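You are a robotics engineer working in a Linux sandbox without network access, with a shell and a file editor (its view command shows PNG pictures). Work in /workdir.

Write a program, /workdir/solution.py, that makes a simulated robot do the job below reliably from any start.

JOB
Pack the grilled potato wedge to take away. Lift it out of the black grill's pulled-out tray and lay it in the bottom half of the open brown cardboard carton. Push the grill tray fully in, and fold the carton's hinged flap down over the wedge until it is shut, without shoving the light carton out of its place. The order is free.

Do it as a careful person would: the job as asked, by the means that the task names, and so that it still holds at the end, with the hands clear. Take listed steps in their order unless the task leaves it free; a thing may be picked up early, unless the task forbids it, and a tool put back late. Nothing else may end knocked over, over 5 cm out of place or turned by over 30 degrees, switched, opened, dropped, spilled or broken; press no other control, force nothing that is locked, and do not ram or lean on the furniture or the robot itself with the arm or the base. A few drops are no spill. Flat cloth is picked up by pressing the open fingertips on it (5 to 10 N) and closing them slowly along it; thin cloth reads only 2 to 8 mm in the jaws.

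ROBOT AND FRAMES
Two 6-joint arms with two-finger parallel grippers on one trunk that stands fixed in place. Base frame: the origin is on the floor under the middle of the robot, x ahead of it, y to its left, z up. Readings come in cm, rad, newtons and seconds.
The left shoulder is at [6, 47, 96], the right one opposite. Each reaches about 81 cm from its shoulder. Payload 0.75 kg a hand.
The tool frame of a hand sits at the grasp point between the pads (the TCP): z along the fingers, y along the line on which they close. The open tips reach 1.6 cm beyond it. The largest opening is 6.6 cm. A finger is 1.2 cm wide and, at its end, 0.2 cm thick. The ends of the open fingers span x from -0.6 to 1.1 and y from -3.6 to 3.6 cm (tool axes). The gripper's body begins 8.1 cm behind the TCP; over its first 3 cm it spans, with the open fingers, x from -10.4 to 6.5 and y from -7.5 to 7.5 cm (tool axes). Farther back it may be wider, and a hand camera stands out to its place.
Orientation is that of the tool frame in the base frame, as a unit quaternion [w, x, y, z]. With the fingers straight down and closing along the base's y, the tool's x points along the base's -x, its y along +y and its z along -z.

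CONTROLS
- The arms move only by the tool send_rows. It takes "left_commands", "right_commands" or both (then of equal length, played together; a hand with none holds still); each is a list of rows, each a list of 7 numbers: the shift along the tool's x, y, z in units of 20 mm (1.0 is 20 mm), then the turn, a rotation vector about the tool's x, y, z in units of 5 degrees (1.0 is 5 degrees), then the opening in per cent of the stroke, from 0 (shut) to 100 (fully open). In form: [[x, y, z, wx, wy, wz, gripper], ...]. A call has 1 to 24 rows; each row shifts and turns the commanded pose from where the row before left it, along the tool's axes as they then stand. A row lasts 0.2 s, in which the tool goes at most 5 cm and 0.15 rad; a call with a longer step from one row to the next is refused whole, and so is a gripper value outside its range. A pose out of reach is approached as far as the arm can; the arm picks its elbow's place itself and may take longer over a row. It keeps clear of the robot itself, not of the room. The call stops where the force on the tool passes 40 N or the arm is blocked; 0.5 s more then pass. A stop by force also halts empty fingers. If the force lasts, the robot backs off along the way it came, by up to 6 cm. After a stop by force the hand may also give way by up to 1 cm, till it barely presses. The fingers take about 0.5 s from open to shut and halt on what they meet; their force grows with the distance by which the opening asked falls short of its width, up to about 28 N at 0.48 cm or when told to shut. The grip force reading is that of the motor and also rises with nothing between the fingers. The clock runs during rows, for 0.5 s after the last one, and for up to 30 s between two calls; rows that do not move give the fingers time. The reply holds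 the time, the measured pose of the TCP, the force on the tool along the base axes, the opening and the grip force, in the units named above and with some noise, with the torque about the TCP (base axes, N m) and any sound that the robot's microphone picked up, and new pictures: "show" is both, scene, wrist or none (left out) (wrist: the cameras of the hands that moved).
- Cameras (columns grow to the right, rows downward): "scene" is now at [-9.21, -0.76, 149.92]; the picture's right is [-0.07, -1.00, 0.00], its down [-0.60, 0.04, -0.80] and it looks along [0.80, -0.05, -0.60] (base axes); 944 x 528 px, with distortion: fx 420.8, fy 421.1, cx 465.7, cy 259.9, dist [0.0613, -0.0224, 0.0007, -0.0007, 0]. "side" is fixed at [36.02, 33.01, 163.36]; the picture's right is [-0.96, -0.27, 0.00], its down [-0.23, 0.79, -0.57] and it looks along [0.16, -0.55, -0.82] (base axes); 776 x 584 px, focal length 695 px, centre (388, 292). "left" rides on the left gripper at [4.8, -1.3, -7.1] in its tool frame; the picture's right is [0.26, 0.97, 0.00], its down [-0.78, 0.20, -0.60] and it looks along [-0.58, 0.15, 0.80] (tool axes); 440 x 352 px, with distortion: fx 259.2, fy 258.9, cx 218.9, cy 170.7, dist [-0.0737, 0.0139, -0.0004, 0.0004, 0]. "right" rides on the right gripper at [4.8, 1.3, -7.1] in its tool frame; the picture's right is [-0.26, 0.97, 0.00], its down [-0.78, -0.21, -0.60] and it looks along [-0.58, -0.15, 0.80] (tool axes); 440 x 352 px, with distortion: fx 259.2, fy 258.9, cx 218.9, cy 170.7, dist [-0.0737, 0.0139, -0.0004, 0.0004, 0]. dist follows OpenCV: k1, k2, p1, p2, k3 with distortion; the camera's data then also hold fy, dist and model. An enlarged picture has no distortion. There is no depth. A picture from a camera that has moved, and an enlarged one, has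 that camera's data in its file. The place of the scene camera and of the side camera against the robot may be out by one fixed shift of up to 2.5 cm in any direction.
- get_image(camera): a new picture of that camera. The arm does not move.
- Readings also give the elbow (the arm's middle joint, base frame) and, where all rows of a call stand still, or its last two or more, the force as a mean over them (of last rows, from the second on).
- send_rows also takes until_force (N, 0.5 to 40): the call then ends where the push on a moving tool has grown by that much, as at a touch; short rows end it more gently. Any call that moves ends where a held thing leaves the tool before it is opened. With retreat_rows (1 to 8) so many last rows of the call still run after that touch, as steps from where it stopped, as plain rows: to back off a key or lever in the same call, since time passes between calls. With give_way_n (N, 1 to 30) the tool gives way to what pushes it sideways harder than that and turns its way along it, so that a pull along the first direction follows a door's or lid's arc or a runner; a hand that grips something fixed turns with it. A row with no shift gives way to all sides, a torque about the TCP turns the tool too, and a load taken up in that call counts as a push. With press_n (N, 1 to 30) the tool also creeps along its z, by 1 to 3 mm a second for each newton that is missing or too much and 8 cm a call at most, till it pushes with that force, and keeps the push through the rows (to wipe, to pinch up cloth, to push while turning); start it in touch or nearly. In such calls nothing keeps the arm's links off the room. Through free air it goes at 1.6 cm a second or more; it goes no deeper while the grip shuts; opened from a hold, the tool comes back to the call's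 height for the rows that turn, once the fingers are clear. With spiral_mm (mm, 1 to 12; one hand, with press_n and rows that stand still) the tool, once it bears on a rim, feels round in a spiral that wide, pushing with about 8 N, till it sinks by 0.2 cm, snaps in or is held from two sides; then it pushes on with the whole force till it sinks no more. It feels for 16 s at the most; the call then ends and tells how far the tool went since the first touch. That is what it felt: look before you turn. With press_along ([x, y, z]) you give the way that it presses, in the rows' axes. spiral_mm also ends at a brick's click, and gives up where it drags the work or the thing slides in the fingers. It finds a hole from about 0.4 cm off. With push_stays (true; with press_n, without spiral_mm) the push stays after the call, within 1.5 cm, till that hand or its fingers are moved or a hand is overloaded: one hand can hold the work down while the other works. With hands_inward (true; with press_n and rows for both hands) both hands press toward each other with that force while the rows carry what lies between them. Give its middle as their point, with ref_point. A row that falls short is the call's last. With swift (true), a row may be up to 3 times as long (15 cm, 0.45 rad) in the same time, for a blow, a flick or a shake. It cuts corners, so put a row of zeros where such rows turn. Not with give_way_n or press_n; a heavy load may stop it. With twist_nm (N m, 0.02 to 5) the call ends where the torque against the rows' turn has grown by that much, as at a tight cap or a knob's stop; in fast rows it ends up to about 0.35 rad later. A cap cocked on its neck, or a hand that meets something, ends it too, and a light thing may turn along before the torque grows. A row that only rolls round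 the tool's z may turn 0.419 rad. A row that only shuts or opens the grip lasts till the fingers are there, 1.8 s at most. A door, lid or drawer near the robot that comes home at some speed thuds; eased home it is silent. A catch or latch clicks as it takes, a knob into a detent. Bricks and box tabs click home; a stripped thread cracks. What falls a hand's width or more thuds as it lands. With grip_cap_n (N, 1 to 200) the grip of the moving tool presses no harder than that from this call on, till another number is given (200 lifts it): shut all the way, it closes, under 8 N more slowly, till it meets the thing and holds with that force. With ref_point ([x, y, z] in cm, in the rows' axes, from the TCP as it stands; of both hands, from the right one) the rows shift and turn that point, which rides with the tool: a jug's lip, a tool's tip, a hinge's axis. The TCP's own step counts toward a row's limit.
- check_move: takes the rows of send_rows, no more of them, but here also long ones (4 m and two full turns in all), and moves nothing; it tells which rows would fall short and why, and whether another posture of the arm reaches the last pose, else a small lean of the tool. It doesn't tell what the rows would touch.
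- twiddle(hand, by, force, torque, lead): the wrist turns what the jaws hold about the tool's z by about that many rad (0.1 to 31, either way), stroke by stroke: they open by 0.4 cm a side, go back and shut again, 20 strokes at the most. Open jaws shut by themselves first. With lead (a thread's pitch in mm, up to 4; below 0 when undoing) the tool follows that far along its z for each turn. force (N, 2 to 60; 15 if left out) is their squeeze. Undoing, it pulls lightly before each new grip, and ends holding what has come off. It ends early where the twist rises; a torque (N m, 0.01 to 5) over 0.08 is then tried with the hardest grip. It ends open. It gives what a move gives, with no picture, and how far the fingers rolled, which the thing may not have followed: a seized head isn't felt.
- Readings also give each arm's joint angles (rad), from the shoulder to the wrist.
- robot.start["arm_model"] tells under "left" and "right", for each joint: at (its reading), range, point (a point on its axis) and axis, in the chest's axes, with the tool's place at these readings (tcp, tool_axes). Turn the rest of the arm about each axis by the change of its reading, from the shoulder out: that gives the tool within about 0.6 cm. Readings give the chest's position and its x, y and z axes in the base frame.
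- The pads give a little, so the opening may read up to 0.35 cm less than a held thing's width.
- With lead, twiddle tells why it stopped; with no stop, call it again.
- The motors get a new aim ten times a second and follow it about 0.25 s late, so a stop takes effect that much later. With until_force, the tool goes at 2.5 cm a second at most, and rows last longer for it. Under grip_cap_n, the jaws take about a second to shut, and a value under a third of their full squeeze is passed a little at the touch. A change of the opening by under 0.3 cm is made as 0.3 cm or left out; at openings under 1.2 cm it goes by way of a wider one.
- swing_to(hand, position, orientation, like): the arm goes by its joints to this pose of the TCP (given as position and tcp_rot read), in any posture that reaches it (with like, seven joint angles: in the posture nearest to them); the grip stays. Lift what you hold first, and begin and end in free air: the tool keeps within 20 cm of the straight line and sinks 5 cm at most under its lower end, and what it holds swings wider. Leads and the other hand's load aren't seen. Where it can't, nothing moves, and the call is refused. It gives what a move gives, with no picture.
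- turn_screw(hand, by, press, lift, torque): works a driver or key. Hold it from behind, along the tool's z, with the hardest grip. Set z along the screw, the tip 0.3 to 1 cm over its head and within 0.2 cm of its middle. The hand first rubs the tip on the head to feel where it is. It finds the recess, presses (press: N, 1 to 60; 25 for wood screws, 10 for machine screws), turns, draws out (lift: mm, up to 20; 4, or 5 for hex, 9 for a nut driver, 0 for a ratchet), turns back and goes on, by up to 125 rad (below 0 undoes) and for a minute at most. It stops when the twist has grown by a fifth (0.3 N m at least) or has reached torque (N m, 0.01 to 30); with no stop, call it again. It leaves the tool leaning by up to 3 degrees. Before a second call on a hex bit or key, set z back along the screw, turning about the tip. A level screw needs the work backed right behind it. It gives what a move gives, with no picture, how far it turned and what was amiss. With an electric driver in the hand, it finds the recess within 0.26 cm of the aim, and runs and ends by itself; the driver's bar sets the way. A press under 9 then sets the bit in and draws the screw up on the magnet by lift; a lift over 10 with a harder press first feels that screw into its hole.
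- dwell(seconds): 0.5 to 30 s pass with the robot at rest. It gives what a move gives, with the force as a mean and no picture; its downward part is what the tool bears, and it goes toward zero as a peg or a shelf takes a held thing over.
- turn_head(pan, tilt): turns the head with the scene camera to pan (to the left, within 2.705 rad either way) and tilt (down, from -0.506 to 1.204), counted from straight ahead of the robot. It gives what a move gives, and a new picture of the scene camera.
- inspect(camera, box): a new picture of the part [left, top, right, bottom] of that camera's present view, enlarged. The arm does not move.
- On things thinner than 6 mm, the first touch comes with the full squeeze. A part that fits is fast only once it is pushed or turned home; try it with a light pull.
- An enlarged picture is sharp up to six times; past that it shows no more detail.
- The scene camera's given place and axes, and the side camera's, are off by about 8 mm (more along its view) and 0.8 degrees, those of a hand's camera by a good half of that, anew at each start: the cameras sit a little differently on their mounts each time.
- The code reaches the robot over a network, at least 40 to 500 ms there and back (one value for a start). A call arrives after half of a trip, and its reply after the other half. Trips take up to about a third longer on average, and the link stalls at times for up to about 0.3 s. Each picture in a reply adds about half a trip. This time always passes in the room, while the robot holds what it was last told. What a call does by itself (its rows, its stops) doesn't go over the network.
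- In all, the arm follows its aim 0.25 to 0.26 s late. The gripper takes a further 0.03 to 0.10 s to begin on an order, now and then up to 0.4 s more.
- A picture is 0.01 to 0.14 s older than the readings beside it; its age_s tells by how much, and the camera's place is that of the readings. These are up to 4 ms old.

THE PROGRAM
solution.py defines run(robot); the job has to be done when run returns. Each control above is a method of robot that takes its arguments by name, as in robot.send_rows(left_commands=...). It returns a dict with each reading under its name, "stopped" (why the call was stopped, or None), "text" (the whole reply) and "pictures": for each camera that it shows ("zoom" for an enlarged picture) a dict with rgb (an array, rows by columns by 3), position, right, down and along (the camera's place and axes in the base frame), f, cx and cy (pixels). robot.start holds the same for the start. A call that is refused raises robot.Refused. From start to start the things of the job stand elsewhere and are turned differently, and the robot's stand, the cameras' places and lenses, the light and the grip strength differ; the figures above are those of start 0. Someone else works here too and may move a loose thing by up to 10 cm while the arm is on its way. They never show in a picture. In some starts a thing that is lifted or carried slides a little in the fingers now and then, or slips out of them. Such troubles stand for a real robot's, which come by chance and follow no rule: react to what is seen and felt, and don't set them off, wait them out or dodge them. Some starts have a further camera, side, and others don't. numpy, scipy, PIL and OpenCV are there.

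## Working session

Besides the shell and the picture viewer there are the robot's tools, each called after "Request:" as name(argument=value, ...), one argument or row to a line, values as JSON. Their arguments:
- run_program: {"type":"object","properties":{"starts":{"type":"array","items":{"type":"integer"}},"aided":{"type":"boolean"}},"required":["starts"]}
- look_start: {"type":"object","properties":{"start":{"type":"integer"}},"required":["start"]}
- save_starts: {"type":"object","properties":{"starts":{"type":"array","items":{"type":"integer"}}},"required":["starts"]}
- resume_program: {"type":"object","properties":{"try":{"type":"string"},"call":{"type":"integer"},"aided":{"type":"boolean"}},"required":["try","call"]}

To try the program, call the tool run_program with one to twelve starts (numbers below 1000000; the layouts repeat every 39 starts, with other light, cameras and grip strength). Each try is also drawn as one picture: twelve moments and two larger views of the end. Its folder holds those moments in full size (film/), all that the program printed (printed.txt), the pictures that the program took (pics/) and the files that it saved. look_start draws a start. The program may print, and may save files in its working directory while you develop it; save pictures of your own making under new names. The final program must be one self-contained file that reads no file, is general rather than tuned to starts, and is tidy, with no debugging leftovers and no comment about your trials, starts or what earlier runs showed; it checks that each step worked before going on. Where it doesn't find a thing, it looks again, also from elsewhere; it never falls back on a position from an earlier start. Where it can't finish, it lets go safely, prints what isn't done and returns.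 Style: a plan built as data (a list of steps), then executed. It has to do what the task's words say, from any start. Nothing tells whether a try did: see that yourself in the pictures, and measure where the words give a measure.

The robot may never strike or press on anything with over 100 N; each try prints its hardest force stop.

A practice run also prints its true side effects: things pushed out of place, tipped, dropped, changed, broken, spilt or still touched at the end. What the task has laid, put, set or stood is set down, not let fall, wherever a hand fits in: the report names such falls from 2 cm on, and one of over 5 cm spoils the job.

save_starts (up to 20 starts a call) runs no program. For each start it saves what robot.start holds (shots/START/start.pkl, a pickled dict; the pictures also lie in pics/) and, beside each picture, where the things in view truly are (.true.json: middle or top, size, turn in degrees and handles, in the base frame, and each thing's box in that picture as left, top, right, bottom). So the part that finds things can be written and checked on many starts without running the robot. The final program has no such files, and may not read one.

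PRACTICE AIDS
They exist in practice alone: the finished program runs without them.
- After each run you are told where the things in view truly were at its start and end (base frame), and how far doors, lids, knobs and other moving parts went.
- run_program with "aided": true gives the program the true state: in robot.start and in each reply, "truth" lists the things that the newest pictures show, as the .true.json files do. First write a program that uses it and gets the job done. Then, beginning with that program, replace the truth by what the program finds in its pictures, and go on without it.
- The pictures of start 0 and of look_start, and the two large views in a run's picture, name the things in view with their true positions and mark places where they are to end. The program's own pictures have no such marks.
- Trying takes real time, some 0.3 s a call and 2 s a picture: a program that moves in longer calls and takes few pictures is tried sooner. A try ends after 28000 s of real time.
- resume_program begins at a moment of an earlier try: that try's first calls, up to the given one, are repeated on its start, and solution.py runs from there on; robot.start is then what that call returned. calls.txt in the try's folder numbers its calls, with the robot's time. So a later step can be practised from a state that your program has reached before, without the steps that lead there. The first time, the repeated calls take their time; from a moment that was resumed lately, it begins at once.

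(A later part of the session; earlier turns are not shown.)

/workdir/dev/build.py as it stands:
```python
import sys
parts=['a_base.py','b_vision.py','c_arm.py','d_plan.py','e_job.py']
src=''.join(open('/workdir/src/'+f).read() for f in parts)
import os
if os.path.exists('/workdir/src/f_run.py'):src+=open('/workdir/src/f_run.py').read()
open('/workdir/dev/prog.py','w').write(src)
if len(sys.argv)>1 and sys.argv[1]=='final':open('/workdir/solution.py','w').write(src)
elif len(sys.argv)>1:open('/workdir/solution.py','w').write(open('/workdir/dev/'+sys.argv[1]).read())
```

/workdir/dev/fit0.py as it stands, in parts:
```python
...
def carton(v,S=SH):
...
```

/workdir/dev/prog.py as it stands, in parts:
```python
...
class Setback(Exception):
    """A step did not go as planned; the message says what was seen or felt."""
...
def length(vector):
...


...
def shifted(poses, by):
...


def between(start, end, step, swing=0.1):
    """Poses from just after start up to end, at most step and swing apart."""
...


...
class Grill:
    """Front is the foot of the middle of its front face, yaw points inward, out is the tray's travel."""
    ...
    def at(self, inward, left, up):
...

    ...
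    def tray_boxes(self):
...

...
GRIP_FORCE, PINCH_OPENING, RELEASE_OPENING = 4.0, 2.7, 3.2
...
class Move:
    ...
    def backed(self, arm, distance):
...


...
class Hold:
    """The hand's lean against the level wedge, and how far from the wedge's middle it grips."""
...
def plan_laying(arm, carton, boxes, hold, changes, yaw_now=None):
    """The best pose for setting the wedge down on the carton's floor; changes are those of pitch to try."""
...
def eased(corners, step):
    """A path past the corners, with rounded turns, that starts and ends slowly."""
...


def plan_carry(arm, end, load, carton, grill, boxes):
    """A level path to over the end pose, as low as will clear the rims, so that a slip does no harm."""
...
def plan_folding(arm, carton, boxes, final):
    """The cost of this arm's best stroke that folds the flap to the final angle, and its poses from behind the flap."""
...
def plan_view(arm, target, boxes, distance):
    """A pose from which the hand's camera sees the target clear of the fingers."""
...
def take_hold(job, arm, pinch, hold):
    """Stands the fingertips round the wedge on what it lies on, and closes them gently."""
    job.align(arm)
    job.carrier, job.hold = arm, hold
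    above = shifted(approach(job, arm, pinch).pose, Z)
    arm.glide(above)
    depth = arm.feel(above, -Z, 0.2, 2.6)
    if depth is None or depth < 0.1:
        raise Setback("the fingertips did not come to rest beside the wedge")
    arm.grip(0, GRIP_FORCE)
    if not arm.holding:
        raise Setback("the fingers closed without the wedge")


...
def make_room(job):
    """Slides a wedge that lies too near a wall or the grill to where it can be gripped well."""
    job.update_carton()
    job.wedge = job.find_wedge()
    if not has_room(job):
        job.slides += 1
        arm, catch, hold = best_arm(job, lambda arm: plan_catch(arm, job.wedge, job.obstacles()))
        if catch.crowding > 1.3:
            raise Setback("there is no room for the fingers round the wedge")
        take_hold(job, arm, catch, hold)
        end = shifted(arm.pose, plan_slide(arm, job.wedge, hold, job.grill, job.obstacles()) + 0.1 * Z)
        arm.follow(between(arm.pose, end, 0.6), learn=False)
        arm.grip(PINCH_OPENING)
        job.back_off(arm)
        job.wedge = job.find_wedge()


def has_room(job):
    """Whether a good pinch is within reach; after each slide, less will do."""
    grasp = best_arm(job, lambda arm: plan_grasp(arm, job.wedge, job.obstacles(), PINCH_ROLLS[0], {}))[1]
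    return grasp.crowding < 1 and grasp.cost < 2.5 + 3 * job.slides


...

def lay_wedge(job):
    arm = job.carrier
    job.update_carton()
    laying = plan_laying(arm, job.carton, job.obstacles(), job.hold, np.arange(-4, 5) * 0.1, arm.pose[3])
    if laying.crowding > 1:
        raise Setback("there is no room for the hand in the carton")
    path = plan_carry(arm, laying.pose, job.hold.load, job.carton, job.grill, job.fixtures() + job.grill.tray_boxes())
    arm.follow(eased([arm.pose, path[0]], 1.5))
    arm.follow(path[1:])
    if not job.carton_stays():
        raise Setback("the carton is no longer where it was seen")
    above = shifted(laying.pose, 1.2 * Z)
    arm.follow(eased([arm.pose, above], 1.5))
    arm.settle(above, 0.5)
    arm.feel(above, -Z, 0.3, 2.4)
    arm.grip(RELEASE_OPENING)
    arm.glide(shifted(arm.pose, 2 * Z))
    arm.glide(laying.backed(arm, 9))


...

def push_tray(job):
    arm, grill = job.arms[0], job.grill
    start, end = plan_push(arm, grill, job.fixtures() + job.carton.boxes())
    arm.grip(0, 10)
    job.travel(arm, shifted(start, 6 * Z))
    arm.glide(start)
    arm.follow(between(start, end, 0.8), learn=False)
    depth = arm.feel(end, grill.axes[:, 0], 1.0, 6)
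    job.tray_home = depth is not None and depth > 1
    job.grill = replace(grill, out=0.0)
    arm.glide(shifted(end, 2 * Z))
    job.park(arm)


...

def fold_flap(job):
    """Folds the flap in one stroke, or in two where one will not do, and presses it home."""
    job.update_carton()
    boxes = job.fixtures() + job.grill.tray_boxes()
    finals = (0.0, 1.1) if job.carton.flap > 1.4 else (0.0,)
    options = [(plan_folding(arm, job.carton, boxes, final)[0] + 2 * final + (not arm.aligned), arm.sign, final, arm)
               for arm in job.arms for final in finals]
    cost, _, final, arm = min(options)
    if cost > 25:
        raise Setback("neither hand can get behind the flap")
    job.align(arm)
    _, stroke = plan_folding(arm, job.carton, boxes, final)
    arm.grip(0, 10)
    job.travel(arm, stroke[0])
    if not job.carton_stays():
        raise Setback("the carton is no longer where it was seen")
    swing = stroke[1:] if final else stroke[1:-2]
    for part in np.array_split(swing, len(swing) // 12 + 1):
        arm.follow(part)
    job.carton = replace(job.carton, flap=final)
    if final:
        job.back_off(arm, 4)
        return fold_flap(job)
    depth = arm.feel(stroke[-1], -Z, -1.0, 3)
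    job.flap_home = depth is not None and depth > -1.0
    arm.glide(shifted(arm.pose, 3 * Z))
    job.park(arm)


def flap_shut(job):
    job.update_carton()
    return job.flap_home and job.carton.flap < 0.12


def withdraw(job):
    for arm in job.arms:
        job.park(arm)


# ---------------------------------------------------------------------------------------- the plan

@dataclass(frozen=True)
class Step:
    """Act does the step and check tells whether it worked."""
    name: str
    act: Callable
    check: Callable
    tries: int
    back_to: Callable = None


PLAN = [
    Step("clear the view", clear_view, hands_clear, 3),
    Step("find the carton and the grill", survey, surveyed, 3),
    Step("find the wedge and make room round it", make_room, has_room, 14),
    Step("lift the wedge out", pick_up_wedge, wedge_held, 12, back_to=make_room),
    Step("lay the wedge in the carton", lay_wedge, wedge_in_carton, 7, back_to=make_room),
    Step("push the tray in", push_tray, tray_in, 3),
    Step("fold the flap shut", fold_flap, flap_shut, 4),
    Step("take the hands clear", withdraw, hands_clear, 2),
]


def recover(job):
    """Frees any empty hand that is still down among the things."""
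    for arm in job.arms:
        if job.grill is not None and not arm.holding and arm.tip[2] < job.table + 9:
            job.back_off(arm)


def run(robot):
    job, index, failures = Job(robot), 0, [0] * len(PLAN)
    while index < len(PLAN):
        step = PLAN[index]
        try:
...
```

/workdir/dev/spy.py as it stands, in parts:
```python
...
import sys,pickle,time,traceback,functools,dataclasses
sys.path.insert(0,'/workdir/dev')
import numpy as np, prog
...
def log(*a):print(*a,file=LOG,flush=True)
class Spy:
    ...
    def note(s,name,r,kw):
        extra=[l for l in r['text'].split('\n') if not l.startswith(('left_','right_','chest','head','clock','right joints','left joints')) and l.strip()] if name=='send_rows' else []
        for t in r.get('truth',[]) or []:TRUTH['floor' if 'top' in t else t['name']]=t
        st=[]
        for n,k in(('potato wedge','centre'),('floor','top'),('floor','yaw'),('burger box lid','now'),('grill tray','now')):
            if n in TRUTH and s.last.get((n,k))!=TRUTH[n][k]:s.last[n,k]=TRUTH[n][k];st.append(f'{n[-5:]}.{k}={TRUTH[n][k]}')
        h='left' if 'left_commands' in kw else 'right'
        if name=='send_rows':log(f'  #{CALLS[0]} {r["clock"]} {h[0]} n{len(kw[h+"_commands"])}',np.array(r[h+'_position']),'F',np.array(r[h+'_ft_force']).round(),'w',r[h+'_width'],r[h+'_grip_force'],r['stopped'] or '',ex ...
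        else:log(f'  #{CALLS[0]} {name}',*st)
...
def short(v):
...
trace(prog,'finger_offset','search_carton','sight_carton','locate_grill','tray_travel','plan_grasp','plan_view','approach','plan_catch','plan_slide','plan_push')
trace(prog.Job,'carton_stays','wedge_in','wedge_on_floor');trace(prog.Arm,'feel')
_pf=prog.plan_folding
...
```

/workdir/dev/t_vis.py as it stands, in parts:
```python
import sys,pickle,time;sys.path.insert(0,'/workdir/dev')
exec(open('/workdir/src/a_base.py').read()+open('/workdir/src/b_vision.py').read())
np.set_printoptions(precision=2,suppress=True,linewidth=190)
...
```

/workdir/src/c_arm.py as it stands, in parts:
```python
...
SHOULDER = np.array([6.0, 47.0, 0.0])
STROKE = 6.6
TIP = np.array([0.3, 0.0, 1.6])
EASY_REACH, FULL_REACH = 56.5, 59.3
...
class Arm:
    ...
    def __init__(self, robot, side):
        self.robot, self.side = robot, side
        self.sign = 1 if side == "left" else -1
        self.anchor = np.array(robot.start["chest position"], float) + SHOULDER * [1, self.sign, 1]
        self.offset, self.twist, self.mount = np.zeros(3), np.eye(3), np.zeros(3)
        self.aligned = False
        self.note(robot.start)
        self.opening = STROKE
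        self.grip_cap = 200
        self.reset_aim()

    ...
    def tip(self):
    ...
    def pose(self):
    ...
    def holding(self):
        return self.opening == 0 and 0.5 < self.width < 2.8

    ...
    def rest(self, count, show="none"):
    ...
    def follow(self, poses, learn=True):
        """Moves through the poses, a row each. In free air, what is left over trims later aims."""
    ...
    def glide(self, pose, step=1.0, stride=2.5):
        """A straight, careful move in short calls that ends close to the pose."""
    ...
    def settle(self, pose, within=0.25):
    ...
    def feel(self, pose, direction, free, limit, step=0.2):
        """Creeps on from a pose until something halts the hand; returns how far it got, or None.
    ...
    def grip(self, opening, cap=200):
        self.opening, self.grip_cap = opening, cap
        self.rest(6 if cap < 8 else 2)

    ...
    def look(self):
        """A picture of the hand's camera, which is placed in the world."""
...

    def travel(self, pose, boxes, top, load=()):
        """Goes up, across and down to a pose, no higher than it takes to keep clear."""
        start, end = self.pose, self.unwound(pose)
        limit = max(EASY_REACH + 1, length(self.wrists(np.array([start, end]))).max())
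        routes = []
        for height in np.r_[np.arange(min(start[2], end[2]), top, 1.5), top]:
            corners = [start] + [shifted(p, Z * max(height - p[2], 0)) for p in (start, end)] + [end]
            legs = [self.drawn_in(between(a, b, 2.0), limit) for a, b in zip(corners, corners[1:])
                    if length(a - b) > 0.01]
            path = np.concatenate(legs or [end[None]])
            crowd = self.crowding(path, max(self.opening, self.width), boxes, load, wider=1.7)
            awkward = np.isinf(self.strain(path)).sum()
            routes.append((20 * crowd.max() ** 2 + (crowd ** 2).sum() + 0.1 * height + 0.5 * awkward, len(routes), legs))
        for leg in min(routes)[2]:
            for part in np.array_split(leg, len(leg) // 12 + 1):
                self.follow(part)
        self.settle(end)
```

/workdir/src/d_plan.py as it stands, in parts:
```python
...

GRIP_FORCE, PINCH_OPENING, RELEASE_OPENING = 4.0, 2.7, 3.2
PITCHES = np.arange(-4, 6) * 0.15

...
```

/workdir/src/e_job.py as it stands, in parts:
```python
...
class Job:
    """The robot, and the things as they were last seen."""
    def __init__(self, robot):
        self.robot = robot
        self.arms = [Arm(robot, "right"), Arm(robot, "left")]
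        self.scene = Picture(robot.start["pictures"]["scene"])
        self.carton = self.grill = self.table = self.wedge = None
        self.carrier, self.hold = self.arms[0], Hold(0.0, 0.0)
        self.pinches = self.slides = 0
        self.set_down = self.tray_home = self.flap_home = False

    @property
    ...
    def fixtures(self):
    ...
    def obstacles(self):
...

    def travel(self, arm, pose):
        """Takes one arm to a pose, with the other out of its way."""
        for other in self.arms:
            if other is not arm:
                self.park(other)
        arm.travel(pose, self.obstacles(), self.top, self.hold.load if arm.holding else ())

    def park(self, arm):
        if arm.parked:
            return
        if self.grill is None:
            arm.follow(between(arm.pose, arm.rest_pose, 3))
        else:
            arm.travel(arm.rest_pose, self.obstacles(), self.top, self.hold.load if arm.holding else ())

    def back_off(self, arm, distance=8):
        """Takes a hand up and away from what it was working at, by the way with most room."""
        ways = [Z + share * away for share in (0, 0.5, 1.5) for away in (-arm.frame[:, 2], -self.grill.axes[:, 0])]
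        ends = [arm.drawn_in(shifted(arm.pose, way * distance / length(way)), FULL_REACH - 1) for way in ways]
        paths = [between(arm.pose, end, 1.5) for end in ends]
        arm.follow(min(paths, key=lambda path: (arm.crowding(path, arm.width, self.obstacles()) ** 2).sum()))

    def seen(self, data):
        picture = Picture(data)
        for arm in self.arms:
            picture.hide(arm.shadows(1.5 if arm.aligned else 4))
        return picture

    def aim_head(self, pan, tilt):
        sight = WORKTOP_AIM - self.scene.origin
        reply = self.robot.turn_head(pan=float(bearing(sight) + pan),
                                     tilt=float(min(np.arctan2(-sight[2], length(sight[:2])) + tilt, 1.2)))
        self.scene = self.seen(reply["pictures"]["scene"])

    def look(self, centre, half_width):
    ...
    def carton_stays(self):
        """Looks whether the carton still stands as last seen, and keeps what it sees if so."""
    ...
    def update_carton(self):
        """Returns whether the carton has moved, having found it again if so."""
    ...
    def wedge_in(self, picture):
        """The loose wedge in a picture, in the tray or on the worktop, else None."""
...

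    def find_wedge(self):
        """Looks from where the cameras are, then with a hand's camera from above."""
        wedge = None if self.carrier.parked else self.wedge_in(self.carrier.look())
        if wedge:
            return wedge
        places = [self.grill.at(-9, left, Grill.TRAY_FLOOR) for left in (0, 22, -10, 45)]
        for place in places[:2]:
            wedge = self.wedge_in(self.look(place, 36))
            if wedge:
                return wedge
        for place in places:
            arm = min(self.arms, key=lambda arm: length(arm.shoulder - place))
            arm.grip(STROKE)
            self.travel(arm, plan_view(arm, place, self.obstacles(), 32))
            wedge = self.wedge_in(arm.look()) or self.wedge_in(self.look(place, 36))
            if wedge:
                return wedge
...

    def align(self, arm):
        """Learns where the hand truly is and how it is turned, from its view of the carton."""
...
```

```bash
cd /workdir; cp -r src src_v20; python3 - <<'EOF'
import re
e=open('src/e_job.py').read()
e=e.replace('''        self.carrier, self.hold = self.arms[0], Hold(0.0, 0.0)
        self.pinches = self.slides = 0
        self.set_down = self.tray_home = self.flap_home = False
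''','''        self.carrier, self.hold, self.taken_at = self.arms[0], None, None
        self.pinches = self.slides = 0
        self.packed = self.tray_home = self.flap_home = False
''')
old=e[e.index('    def travel(self, arm, pose):'):e.index('    def back_off(')]
new='''    def travel(self, arm, pose):
        """Takes one empty hand to a pose, with the other out of its way."""
        for other in self.arms:
            if other is not arm:
                self.park(other)
        arm.travel(pose, self.obstacles(), self.top)

    def carry(self, pose):
        """Takes the held wedge, low and smoothly, to over a pose."""
        arm, boxes = self.carrier, self.fixtures() + self.grill.tray_boxes()
        path = plan_carry(arm, pose, self.hold.load, self.carton, self.grill, boxes)
        arm.follow(eased([arm.pose, path[0]], 1.5))
        arm.follow(path[1:])

    def set_down(self, pose):
        """Lowers the held wedge till it rests, near this pose, and lets go of it."""
        arm, above = self.carrier, shifted(pose, 1.2 * Z)
        arm.follow(eased([arm.pose, above], 1.5))
        arm.settle(above, 0.5)
        if arm.feel(above, -Z, 0.3, 3) is None:
            raise Setback("the wedge did not come to rest")
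        arm.grip(RELEASE_OPENING)
        arm.glide(shifted(arm.pose, 2 * Z))

    def park(self, arm):
        """Takes a hand out of the way: with the wedge, to over where that was taken from."""
        if arm.holding:
            self.carry(self.taken_at)
        elif self.grill is None and not arm.parked:
            arm.follow(between(arm.pose, arm.rest_pose, 3))
        elif not arm.parked:
            arm.travel(arm.rest_pose, self.obstacles(), self.top)

'''
e=e.replace(old,new)
old=e[e.index('    def find_wedge(self):'):e.index('    def align(')]
new='''    def look_from_above(self, arm, place, distance):
        self.travel(arm, plan_view(arm, place, self.obstacles(), distance))
        if arm.opening != STROKE:
            arm.grip(STROKE)
        return arm.look()

    def look_in_carton(self):
        """Looks with the carrier's camera whether the wedge lies in the carton."""
        self.update_carton()
        self.packed = wedge_on_floor(self.look_from_above(self.carrier, self.carton.base, 24), self.carton)
        return self.packed

    def find_wedge(self):
        """Looks from where the cameras are, then from above; None if the wedge has got into the carton."""
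        wedge = None if self.carrier.parked else self.wedge_in(self.carrier.look())
        places = [self.grill.at(-9, left, Grill.TRAY_FLOOR) for left in (0, 22, -10, 45)]
        for place in places[:2]:
            wedge = wedge or self.wedge_in(self.look(place, 36))
        if wedge or self.pinches and self.look_in_carton():
            return wedge
        for place in places:
            arm = min(self.arms, key=lambda arm: length(arm.shoulder - place))
            wedge = self.wedge_in(self.look_from_above(arm, place, 32)) or self.wedge_in(self.look(place, 36))
            if wedge:
                return wedge
        raise Setback("the wedge is not to be seen")

'''
e=e.replace(old,new)
open('src/e_job.py','w').write(e)

c=open('src/c_arm.py').read()
c=c.replace('def travel(self, pose, boxes, top, load=()):','def travel(self, pose, boxes, top):').replace('boxes, load, wider=1.7)','boxes, wider=1.7)')
open('src/c_arm.py','w').write(c)

b=open('src/b_vision.py').read()
b+='''

def wedge_on_floor(picture, carton):
    return True
'''
open('src/b_vision.py','w').write(b)

f=open('src/f_run.py').read()
f=f.replace('''    arm.grip(0, GRIP_FORCE)
    if not arm.holding:''','''    arm.grip(0, GRIP_FORCE)
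    job.taken_at = arm.pose
    if not arm.holding:''')
f=f.replace('''    """Whether a good pinch is within reach; after each slide, less will do."""
''','''    """Whether a good pinch is within reach, if one is needed; after each slide, less will do."""
    if job.packed:
        return True
''')
old=f[f.index('def lay_wedge(job):'):f.index('def push_tray(job):')]
new='''def lay_wedge(job):
    arm = job.carrier
    job.update_carton()
    laying = plan_laying(arm, job.carton, job.obstacles(), job.hold, np.arange(-4, 5) * 0.1, arm.pose[3])
    if laying.crowding > 1:
        raise Setback("there is no room for the hand in the carton")
    job.carry(laying.pose)
    if not job.carton_stays():
        raise Setback("the carton is no longer where it was seen")
    job.set_down(laying.pose)
    arm.glide(laying.backed(arm, 9))


def wedge_in_carton(job):
    return job.look_in_carton()


'''
f=f.replace(old,new)
old=f[f.index('def fold_flap(job):'):f.index('def flap_shut(job):')]
new='''def fold_stroke(job):
    """Folds the flap till it is about shut, or part of the way where that is easier; returns the arm and its last pose."""
    job.update_carton()
    boxes = job.fixtures() + job.grill.tray_boxes()
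    finals = (0.0, 1.1) if job.carton.flap > 1.4 else (0.0,)
    cost, _, final, arm = min(
        (plan_folding(arm, job.carton, boxes, final)[0] + 2 * final + (not arm.aligned), arm.sign, final, arm)
        for arm in job.arms for final in finals)
    if cost > 25:
        raise Setback("neither hand can get behind the flap")
    job.align(arm)
    _, stroke = plan_folding(arm, job.carton, boxes, final)
    arm.grip(0, 10)
    job.travel(arm, stroke[0])
    if not job.carton_stays():
        raise Setback("the carton is no longer where it was seen")
    swing = stroke[1:] if final else stroke[1:-2]
    for part in np.array_split(swing, len(swing) // 12 + 1):
        arm.follow(part)
    job.carton = replace(job.carton, flap=final)
    return arm, stroke[-1]


def fold_flap(job):
    """Folds the flap down and presses it lightly till it lies on the rim."""
    arm, end = fold_stroke(job)
    if job.carton.flap:
        job.back_off(arm, 4)
        arm, end = fold_stroke(job)
    depth = arm.feel(end, -Z, -1.0, 3)
    job.flap_home = depth is not None and depth > -1.0
    arm.glide(shifted(arm.pose, 3 * Z))
    job.park(arm)


'''
f=f.replace(old,new)
f=f[:f.index('def withdraw(job):')]+'''def withdraw(job):
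    for arm in job.arms:
        job.park(arm)


def free_hands(job):
    """Lifts any empty hand that is still down among the things."""
    for arm in job.arms:
        if job.grill is not None and not arm.holding and arm.tip[2] < job.table + 9:
            job.back_off(arm)


def hands_free(job):
    return job.grill is None or all(arm.holding or arm.tip[2] > job.table + 4 for arm in job.arms)


def let_go(job):
    """Puts a wedge that is still held back where it was taken from."""
    if job.carrier.holding:
        job.carry(job.taken_at)
        job.set_down(job.taken_at)
    free_hands(job)
    withdraw(job)


# ---------------------------------------------------------------------------------------- the plan

@dataclass(frozen=True)
class Step:
    """Act does the step and check tells whether it worked.

    A step that handles the wedge is left out once that is packed, and starts again with the search if it is lost.
    """
    name: str
    act: Callable
    check: Callable
    tries: int
    handles_wedge: bool = False


SEARCH = Step("find the wedge and make room round it", make_room, has_room, 14, handles_wedge=True)
PLAN = [
    Step("clear the view", clear_view, hands_clear, 3),
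    Step("find the carton and the grill", survey, surveyed, 3),
    SEARCH,
    Step("lift the wedge out", pick_up_wedge, wedge_held, 14, handles_wedge=True),
    Step("lay the wedge in the carton", lay_wedge, wedge_in_carton, 8, handles_wedge=True),
    Step("push the tray in", push_tray, tray_in, 3),
    Step("fold the flap shut", fold_flap, flap_shut, 4),
    Step("take the hands clear", withdraw, hands_clear, 2),
]
RECOVER = Step("free the hands", free_hands, hands_free, 2)
GIVE_UP = Step("let go and take the hands clear", let_go, hands_clear, 3)


def attempt(job, step):
    """Runs a step and its check once, and returns whether it worked."""
    try:
        step.act(job)
        if not step.check(job):
            raise Setback("its check failed")
    except (Setback, job.robot.Refused) as trouble:
        print(f"{step.name}: {trouble}")
        return False
    return True


def insist(job, step):
    return any(attempt(job, step) for _ in range(step.tries))


def run(robot):
    job, index, failures = Job(robot), 0, [0] * len(PLAN)
    while index < len(PLAN):
        step = PLAN[index]
        if step.handles_wedge and job.packed or attempt(job, step):
            index += 1
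            continue
        failures[index] += 1
        insist(job, RECOVER)
        if failures[index] == step.tries:
            insist(job, GIVE_UP)
            print("Not done: " + "; ".join(step.name for step in PLAN[index:]))
            return
        if step.handles_wedge and not job.carrier.holding:
            index = PLAN.index(SEARCH)
    print("Done: the wedge is in the carton, the tray is in and the flap is shut.")
'''
f=f.replace('''        job.back_off(arm)
        job.wedge = job.find_wedge()
''','''        job.back_off(arm)
        job.wedge = job.find_wedge()
''')
open('src/f_run.py','w').write(f)
EOF
cat > dev/x1.py <<'EOF'
import sys;sys.path.insert(0,'/workdir/dev')
from spy import *
NEG=True
def run(robot):
    def wrap(f):
        def g(job):
            log('==',f.__name__);r=f(job)
            if f.__name__=='survey' and NEG:job.look_in_carton();job.packed=False
            log('   ',f.__name__,r,'carton',short(job.carton),'grill',short(job.grill));return r
        return g
    for k,s in enumerate(prog.PLAN):
        prog.PLAN[k]=dataclasses.replace(s,act=wrap(s.act),check=wrap(s.check))
        if s is prog.SEARCH:prog.SEARCH=prog.PLAN[k]
    wf=prog.wedge_on_floor
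    def wof(p,c):
        pickle.dump((p,c,TRUTH.get('potato wedge'),TRUTH.get('floor')),open(f'floor_{CALLS[0]:03d}.pkl','wb'));return wf(p,c)
    prog.wedge_on_floor=wof
    prog.print=lambda *a:(log('PRINT',*a),print(*[str(x)[:110].replace('the ','') for x in a]))
    try:prog.run(Spy(robot))
    except Exception:log(traceback.format_exc());print('failed',traceback.format_exc()[-400:])
EOF
sed -i "s/trace(prog.Job,'carton_stays','wedge_in','wedge_on_floor')/trace(prog,'wedge_on_floor');trace(prog.Job,'carton_stays','wedge_in')/" dev/spy.py
python3 dev/build.py x1.py; python3 -m pyflakes dev/prog.py 2>&1 | head; python3 -c "
import sys;sys.path.insert(0,'dev');import prog"; grep -n "holding" src/*.py
```

```text
python3.13: No module named pyflakes
src/c_arm.py:106:    def holding(self):
src/e_job.py:62:        if arm.holding:
src/f_run.py:69:    if not arm.holding:
src/f_run.py:125:    return job.carrier.holding
src/f_run.py:212:        if job.grill is not None and not arm.holding and arm.tip[2] < job.table + 9:
src/f_run.py:217:    return job.grill is None or all(arm.holding or arm.tip[2] > job.table + 4 for arm in job.arms)
src/f_run.py:222:    if job.carrier.holding:
src/f_run.py:288:        if step.handles_wedge and not job.carrier.holding:
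```

```bash
cd /workdir; grep -h "left the tool" runs/0{17,18,19,20}*/log.txt | grep '#' | sed 's/.* w \([0-9.]* [0-9.]*\).*/\1/' | sort -n | tr '\n' ';'
python3 - <<'EOF'
c=open('/workdir/src/c_arm.py').read()
c=c.replace("return self.opening == 0 and 0.5 < self.width < 2.8","return self.grip_cap == GRIP_FORCE and 0.5 < self.width < 2.8")
c=c.replace("STROKE = 6.6\n","STROKE, PINCH_OPENING, RELEASE_OPENING = 6.6, 2.7, 3.2\nGRIP_FORCE, SHUT_FORCE = 4.0, 10.0\n")
c=c.replace("        self.opening = STROKE\n        self.grip_cap = 200\n","        self.opening, self.grip_cap = STROKE, 200\n")
c=c.replace("self.rest(6 if cap < 8 else 2)","self.rest(6 if cap == GRIP_FORCE else 2)")
open('/workdir/src/c_arm.py','w').write(c)
d=open('/workdir/src/d_plan.py').read()
d=d.replace("GRIP_FORCE, PINCH_OPENING, RELEASE_OPENING = 4.0, 2.7, 3.2\n","")
open('/workdir/src/d_plan.py','w').write(d)
f=open('/workdir/src/f_run.py').read()
f=f.replace("arm.grip(0, 10)","arm.grip(0, SHUT_FORCE)")
open('/workdir/src/f_run.py','w').write(f)
EOF
python3 dev/build.py x1.py
```

```text
0.0 0.0;0.0 0.0;0.0 15.4;0.0 15.4;0.0 15.5;0.0 15.7;0.0 15.7;0.0 15.7;0.0 19.2;0.0 19.4;0.0 21.7;0.0 22.5;0.0 22.6;0.0 22.6;0.0 22.8;0.0 25.6;0.0 25.6;0.0 25.7;0.0 25.8;0.0 25.8;0.0 25.8;0.0 25.9;0.0 3.1;0.0 3.3;0.0 5.1;0.0 5.8;0.05 0.1;0.09 0.0;1.27 0.1;1.28 0.1;1.3 0.1;1.3 0.1;1.31 0.1;1.32 0.0;1.32 0.0;1.32 0.1;
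```

Request:
run_program(
  starts=[2,3,4,5,7,8],
  aided=true,
)

```text
start 2: the program ran to its end; ended at 222 s after 160 calls; force stops 0; side effects: none; picture: runs/021_start2/film.png
truly, at the start (base frame, cm): potato wedge middle [41.9, -36.8, 82.7], turned -65.0 degrees; burger box top [41.5, 3.3, 80.2], turned 89.0 degrees; grill tray middle [40.2, -35.2, 82.2], slid to 17.0 (shut 0.0, open 19.0); burger box lid middle [30.2, 3.6, 89.0], turned to 110.2 degrees (shut 0.0, open 165.0); burger box middle [41.5, 3.3, 81.8], turned 89.0 degrees; party grill middle [61.5, -34.0, 84.6], turned -86.0 degrees; white cheese piece middle [38.0, 20.0, 81.5], turned -90.0 degrees; waffle iron lid middle [63.2, -3.5, 86.5], turned to -0.0 degrees (shut 0.0, open 84.0); pail lid middle [65.8, 13.4, 95.9], turned -90.0 degrees; waffle iron middle [62.8, -3.5, 83.0], turned -90.0 degrees; olive tongs arm middle [64.7, 18.5, 88.8], turned to -0.0 degrees (shut 0.0, open 7.0)
truly, at the end (base frame, cm): potato wedge middle [42.0, 3.6, 81.1], turned -180.0 degrees; burger box top [41.8, 3.2, 80.2], turned 89.0 degrees; grill tray middle [57.2, -34.1, 82.2], slid to 0.0 (shut 0.0, open 19.0); burger box lid middle [41.8, 3.2, 86.2], turned to -0.0 degrees (shut 0.0, open 165.0); glass plate middle [43.0, 77.0, 96.7], turned -90.0 degrees; white cheese piece middle [38.0, 20.0, 81.5], turned -90.0 degrees; party grill middle [61.5, -34.0, 84.6], turned -86.0 degrees; baking tray middle [53.5, 77.5, 96.2], turned 0.0 degrees; grill switch middle [66.9, -54.7, 84.5], turned to -26.0 degrees (shut -26.0, open 26.0); roast peppers jar middle [62.2, 74.0, 136.6], turned -20.0 degrees
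truly, parts that move: grill tray slides from 0 (shut) to 190 (open) mm: 170 at the start, -0 to 170.1 on the way, 0 at the end; burger box lid turns from 0 (shut) to 165 (open) degrees: 110.2 at the start, -0 to 110.8 on the way, -0 at the end; waffle iron lid turns from 0 (shut) to 84 (open) degrees: -0 at the start, -0 to -0 on the way, -0 at the end; olive tongs arm turns from 0 (shut) to 7 (open) degrees: -0 at the start, -0 to -0 on the way, -0 at the end; grill switch turns from -26 (shut) to 26 (open) degrees: -26 at the start, -26 to -26 on the way, -26 at the end
Done: wedge is in carton, tray is in and flap is shut.

start 3: the program ran to its end; ended at 197 s after 125 calls; force stops 0; side effects: none; picture: runs/021_start3/film.png
truly, at the start (base frame, cm): potato wedge middle [35.9, -35.5, 82.7], turned 27.0 degrees; burger box top [31.7, 5.8, 80.2], turned 14.0 degrees; grill tray middle [35.2, -35.2, 82.2], slid to 17.0 (shut 0.0, open 19.0); burger box lid middle [29.1, 16.8, 89.0], turned to 110.2 degrees (shut 0.0, open 165.0); burger box middle [31.7, 5.8, 81.8], turned 14.0 degrees; party grill middle [56.5, -34.0, 84.6], turned -86.0 degrees; pail lid middle [60.8, 13.4, 95.9], turned -90.0 degrees; waffle iron lid middle [58.2, -3.5, 86.5], turned to -0.0 degrees (shut 0.0, open 84.0); olive tongs arm middle [59.7, 18.5, 88.8], turned to -0.0 degrees (shut 0.0, open 7.0); waffle iron middle [57.8, -3.5, 83.0], turned -90.0 degrees; olive tongs middle [61.6, 20.4, 90.7], turned -85.0 degrees; olives pail middle [61.0, 16.8, 87.5], turned -28.0 degrees
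truly, at the end (base frame, cm): potato wedge middle [32.0, 5.9, 81.1], turned 161.0 degrees; burger box top [31.8, 5.7, 80.2], turned 13.0 degrees; grill tray middle [52.2, -34.1, 82.2], slid to 0.0 (shut 0.0, open 19.0); burger box lid middle [31.8, 5.6, 86.2], turned to -0.0 degrees (shut 0.0, open 165.0); mince toast middle [38.0, 77.0, 97.8], turned -20.0 degrees; glass plate middle [38.0, 77.0, 96.7], turned -90.0 degrees; baking tray middle [48.5, 77.5, 96.2], turned 0.0 degrees; white cheese piece middle [33.0, 20.0, 81.5], turned -90.0 degrees; party grill middle [56.5, -34.0, 84.6], turned -86.0 degrees; olive tongs middle [61.6, 20.4, 90.7], turned -85.0 degrees; tongs middle [57.2, 77.9, 97.5], turned -20.0 degrees; pail lid middle [60.8, 13.4, 95.9], turned -90.0 degrees; olive tongs arm middle [59.7, 18.5, 88.8], turned to -0.0 degrees (shut 0.0, open 7.0)
truly, parts that move: grill tray slides from 0 (shut) to 190 (open) mm: 170 at the start, -0 to 170 on the way, 0 at the end; burger box lid turns from 0 (shut) to 165 (open) degrees: 110.2 at the start, -0 to 110.4 on the way, -0 at the end; waffle iron lid turns from 0 (shut) to 84 (open) degrees: -0 at the start, -0 to -0 on the way, -0 at the end; olive tongs arm turns from 0 (shut) to 7 (open) degrees: -0 at the start, -0 to -0 on the way, -0 at the end
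Done: wedge is in carton, tray is in and flap is shut.

start 4: the program ran to its end; ended at 196 s after 123 calls; force stops 0; side effects: none; picture: runs/021_start4/film.png
truly, at the start (base frame, cm): potato wedge middle [39.0, -41.0, 82.7], turned -26.0 degrees; burger box top [36.3, -3.4, 80.2], turned 122.0 degrees; grill tray middle [35.2, -40.2, 82.2], slid to 17.0 (shut 0.0, open 19.0); burger box lid middle [26.8, -9.4, 89.0], turned to 110.2 degrees (shut 0.0, open 165.0); baking tray middle [48.5, 72.5, 96.2], turned 0.0 degrees; tongs middle [57.2, 72.9, 97.5], turned -20.0 degrees; food box middle [57.8, 73.5, 98.9], turned 0.0 degrees; tongs arm middle [59.2, 74.5, 97.4], turned to -0.0 degrees (shut 0.0, open 15.0); white cheese piece middle [33.0, 15.0, 81.5], turned -90.0 degrees; pail handle middle [27.4, 71.5, 75.2], turned to -0.0 degrees (shut 0.0, open 234.0); olive tongs middle [61.6, 15.4, 90.7], turned -85.0 degrees; pail lid middle [25.0, 78.0, 81.7], turned 80.0 degrees; olive tongs arm middle [59.7, 13.5, 88.8], turned to -0.0 degrees (shut 0.0, open 7.0); pail lid middle [60.8, 8.4, 95.9], turned -90.0 degrees; olives pail middle [61.0, 11.8, 87.5], turned -28.0 degrees
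truly, at the end (base frame, cm): potato wedge middle [37.3, -4.5, 81.1], turned -15.0 degrees; burger box top [36.5, -3.2, 80.2], turned 122.0 degrees; grill tray middle [52.2, -39.1, 82.2], slid to 0.0 (shut 0.0, open 19.0); burger box lid middle [36.6, -3.1, 86.2], turned to -0.0 degrees (shut 0.0, open 165.0); mince toast middle [38.0, 72.0, 97.8], turned -20.0 degrees; glass plate middle [38.0, 72.0, 96.7], turned -90.0 degrees; baking tray middle [48.5, 72.5, 96.2], turned 0.0 degrees; roast peppers jar middle [57.2, 69.0, 136.6], turned -20.0 degrees; party grill middle [56.5, -39.0, 84.6], turned -86.0 degrees; tongs middle [57.2, 72.9, 97.5], turned -20.0 degrees; food box middle [57.8, 73.5, 98.9], turned 0.0 degrees; tongs arm middle [59.2, 74.5, 97.4], turned to -0.0 degrees (shut 0.0, open 15.0)
truly, parts that move: grill tray slides from 0 (shut) to 190 (open) mm: 170 at the start, -0 to 170 on the way, 0 at the end; burger box lid turns from 0 (shut) to 165 (open) degrees: 110.2 at the start, -0 to 110.8 on the way, -0 at the end; tongs arm turns from 0 (shut) to 15 (open) degrees: -0 at the start, -0 to -0 on the way, -0 at the end; pail handle turns from 0 (shut) to 234 (open) degrees: -0 at the start, -0 to -0 on the way, -0 at the end; olive tongs arm turns from 0 (shut) to 7 (open) degrees: -0 at the start, -0 to -0 on the way, -0 at the end; waffle iron lid turns from 0 (shut) to 84 (open) degrees: -0 at the start, -0 to -0 on the way, -0 at the end
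Done: wedge is in carton, tray is in and flap is shut.

start 5: the program ran to its end; ended at 164 s after 118 calls; force stops 0; side effects: none; picture: runs/021_start5/film.png
truly, at the start (base frame, cm): potato wedge middle [43.3, -39.1, 82.7], turned 0.0 degrees; burger box top [33.9, -6.5, 80.2], turned 24.0 degrees; grill tray middle [40.2, -35.2, 82.2], slid to 17.0 (shut 0.0, open 19.0); burger box lid middle [29.3, 3.8, 89.0], turned to 110.2 degrees (shut 0.0, open 165.0); mince toast middle [43.0, 77.0, 97.8], turned -20.0 degrees; glass plate middle [43.0, 77.0, 96.7], turned -90.0 degrees; baking tray middle [53.5, 77.5, 96.2], turned 0.0 degrees; party grill middle [61.5, -34.0, 84.6], turned -86.0 degrees; tongs middle [62.1, 77.9, 97.5], turned -20.0 degrees; white cheese piece middle [38.0, 20.0, 81.5], turned -90.0 degrees; food box middle [62.8, 78.5, 98.9], turned 0.0 degrees; burger box middle [33.9, -6.5, 81.8], turned 24.0 degrees; olive tongs middle [66.6, 20.4, 90.7], turned -85.0 degrees; tongs arm middle [64.1, 79.6, 97.4], turned to -0.0 degrees (shut 0.0, open 15.0)
truly, at the end (base frame, cm): potato wedge middle [33.9, -7.8, 81.1], turned -60.0 degrees; burger box top [34.0, -6.5, 80.2], turned 24.0 degrees; grill tray middle [57.2, -34.0, 82.2], slid to 0.0 (shut 0.0, open 19.0); burger box lid middle [34.0, -6.6, 86.2], turned to -0.0 degrees (shut 0.0, open 165.0); white cheese piece middle [38.0, 20.0, 81.5], turned -90.0 degrees; baking tray middle [53.5, 77.5, 96.2], turned 0.0 degrees
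truly, parts that move: grill tray slides from 0 (shut) to 190 (open) mm: 170 at the start, -0 to 170 on the way, 0 at the end; burger box lid turns from 0 (shut) to 165 (open) degrees: 110.2 at the start, -0 to 110.3 on the way, -0 at the end; tongs arm turns from 0 (shut) to 15 (open) degrees: -0 at the start, -0 to -0 on the way, -0 at the end; waffle iron lid turns from 0 (shut) to 84 (open) degrees: -0 at the start, -0 to -0 on the way, -0 at the end; olive tongs arm turns from 0 (shut) to 7 (open) degrees: -0 at the start, -0 to -0 on the way, -0 at the end
Done: wedge is in carton, tray is in and flap is shut.

start 7: the program ran to its end; ended at 371 s after 260 calls; force stops 0; side effects: none; picture: runs/021_start7/film.png
truly, at the start (base frame, cm): potato wedge middle [35.8, -20.8, 82.7], turned -135.0 degrees; burger box top [30.4, -6.2, 80.2], turned 19.0 degrees; grill tray middle [35.2, -35.2, 82.2], slid to 17.0 (shut 0.0, open 19.0); burger box lid middle [26.7, 4.4, 89.0], turned to 110.2 degrees (shut 0.0, open 165.0); mince toast middle [38.0, 77.0, 97.8], turned -20.0 degrees; glass plate middle [38.0, 77.0, 96.7], turned -90.0 degrees; baking tray middle [48.5, 77.5, 96.2], turned 0.0 degrees; party grill middle [56.5, -34.0, 84.6], turned -86.0 degrees; tongs middle [57.1, 77.9, 97.5], turned -20.0 degrees; food box middle [57.8, 78.5, 98.9], turned 0.0 degrees; burger box middle [30.4, -6.2, 81.8], turned 19.0 degrees; olive tongs middle [61.6, 20.4, 90.7], turned -85.0 degrees; tongs arm middle [59.1, 79.6, 97.4], turned to -0.0 degrees (shut 0.0, open 15.0); white cheese piece middle [33.0, 20.0, 81.5], turned -90.0 degrees; olive tongs arm middle [59.7, 18.5, 88.8], turned to -0.0 degrees (shut 0.0, open 7.0); pail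 lid middle [60.8, 13.4, 95.9], turned -90.0 degrees
truly, at the end (base frame, cm): potato wedge middle [36.2, -19.6, 82.7], turned -153.0 degrees; burger box top [30.4, -6.2, 80.2], turned 19.0 degrees; grill tray middle [36.4, -35.1, 82.2], slid to 15.85 (shut 0.0, open 19.0); burger box lid middle [26.7, 4.4, 89.0], turned to 110.2 degrees (shut 0.0, open 165.0); mince toast middle [38.0, 77.0, 97.8], turned -20.0 degrees; glass plate middle [38.0, 77.0, 96.7], turned -90.0 degrees; baking tray middle [48.5, 77.5, 96.2], turned 0.0 degrees; grill switch middle [62.0, -54.7, 84.5], turned to -26.0 degrees (shut -26.0, open 26.0); white cheese piece middle [33.0, 20.0, 81.5], turned -90.0 degrees; roast peppers jar middle [57.2, 74.0, 136.6], turned -20.0 degrees; party grill middle [56.5, -34.0, 84.6], turned -86.0 degrees; olive tongs middle [61.6, 20.4, 90.7], turned -85.0 degrees; tongs middle [57.1, 77.9, 97.5], turned -20.0 degrees; olive tongs arm middle [59.7, 18.5, 88.8], turned to -0.0 degrees (shut 0.0, open 7.0)
truly, parts that move: grill tray slides from 0 (shut) to 190 (open) mm: 170 at the start, 156.5 to 170 on the way, 158.5 at the end; burger box lid turns from 0 (shut) to 165 (open) degrees: 110.2 at the start, 110.2 to 110.2 on the way, 110.2 at the end; tongs arm turns from 0 (shut) to 15 (open) degrees: -0 at the start, -0 to -0 on the way, -0 at the end; olive tongs arm turns from 0 (shut) to 7 (open) degrees: -0 at the start, -0 to -0 on the way, -0 at the end; grill switch turns from -26 (shut) to 26 (open) degrees: -26 at the start, -26 to -26 on the way, -26 at the end; waffle iron lid turns from 0 (shut) to 84 (open) degrees: -0 at the start, -0 to -0 on the way, -0 at the end
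find wedge and make room round it: wedge lies otherwise than it first seemed
lift wedge out: fingertips did not come to rest beside wedge
lift wedge out: fingertips did not come to rest beside wedge
lift wedge out: fingertips did not come to rest beside wedge
lift wedge out: fingertips did not come to rest beside wedge
lift wedge out: wedge lies otherwise than it first seemed
lift wedge out: fingertips did not come to rest beside wedge
lift wedge out: wedge lies otherwise than it first seemed
find wedge and make room round it: wedge lies otherwise than it first seemed
lift wedge out: wedge lies otherwise than it first seemed
lift wedge out: wedge lies otherwise than it first seemed
lift wedge out: wedge is no longer where it was seen
lift wedge out: wedge is no longer where it was seen
lift wedge out: wedge lies otherwise than it first seemed
lift wedge out: wedge is no longer where it was seen
lift wedge out: wedge lies otherwise than it first seemed
let go and take hands clear: its check failed
let go and take hands clear: its check failed
let go and take hands clear: its check failed
Not done: lift wedge out; lay wedge in carton; push tray in; fold flap shut; take hand

start 8: the program ran to its end; ended at 184 s after 132 calls; force stops 0; side effects: none; picture: runs/021_start8/film.png
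truly, at the start (base frame, cm): potato wedge middle [44.5, -28.0, 82.7], turned -23.0 degrees; burger box top [36.1, -2.8, 80.2], turned -6.0 degrees; grill tray middle [40.2, -35.2, 82.2], slid to 17.0 (shut 0.0, open 19.0); burger box lid middle [37.3, 8.4, 89.0], turned to 110.2 degrees (shut 0.0, open 165.0); mince toast middle [43.0, 77.0, 97.8], turned -20.0 degrees; glass plate middle [43.0, 77.0, 96.7], turned -90.0 degrees; baking tray middle [53.5, 77.5, 96.2], turned 0.0 degrees; white cheese piece middle [38.0, 20.0, 81.5], turned -90.0 degrees; tongs middle [62.1, 77.9, 97.5], turned -20.0 degrees; olive tongs middle [66.6, 20.4, 90.7], turned -85.0 degrees; food box middle [62.8, 78.5, 98.9], turned 0.0 degrees; olive tongs arm middle [64.7, 18.5, 88.8], turned to -0.0 degrees (shut 0.0, open 7.0); tongs arm middle [64.1, 79.6, 97.4], turned to -0.0 degrees (shut 0.0, open 15.0); pail handle middle [32.4, 76.5, 75.2], turned to -0.0 degrees (shut 0.0, open 234.0); pail lid middle [30.0, 83.0, 81.7], turned 80.0 degrees; pail lid middle [65.8, 13.4, 95.9], turned -90.0 degrees
truly, at the end (base frame, cm): potato wedge middle [37.7, -4.6, 81.1], turned -19.0 degrees; burger box top [36.5, -2.8, 80.2], turned -5.0 degrees; grill tray middle [57.2, -34.0, 82.2], slid to 0.0 (shut 0.0, open 19.0); burger box lid middle [36.5, -2.9, 86.2], turned to -0.0 degrees (shut 0.0, open 165.0); mince toast middle [43.0, 77.0, 97.8], turned -20.0 degrees; glass plate middle [43.0, 77.0, 96.7], turned -90.0 degrees; white cheese piece middle [38.0, 20.0, 81.5], turned -90.0 degrees; baking tray middle [53.5, 77.5, 96.2], turned 0.0 degrees
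truly, parts that move: grill tray slides from 0 (shut) to 190 (open) mm: 170 at the start, -0 to 170 on the way, 0 at the end; burger box lid turns from 0 (shut) to 165 (open) degrees: 110.2 at the start, -0 to 111.4 on the way, -0 at the end; olive tongs arm turns from 0 (shut) to 7 (open) degrees: -0 at the start, -0 to -0 on the way, -0 at the end; tongs arm turns from 0 (shut) to 15 (open) degrees: -0 at the start, -0 to -0 on the way, -0 at the end; pail handle turns from 0 (shut) to 234 (open) degrees: -0 at the start, -0 to -0 on the way, -0 at the end; grill switch turns from -26 (shut) to 26 (open) degrees: -26 at the start, -26 to -26 on the way, -26 at the end; waffle iron lid turns from 0 (shut) to 84 (open) degrees: -0 at the start, -0 to -0 on the way, -0 at the end
Done: wedge is in carton, tray is in and flap is shut.
```

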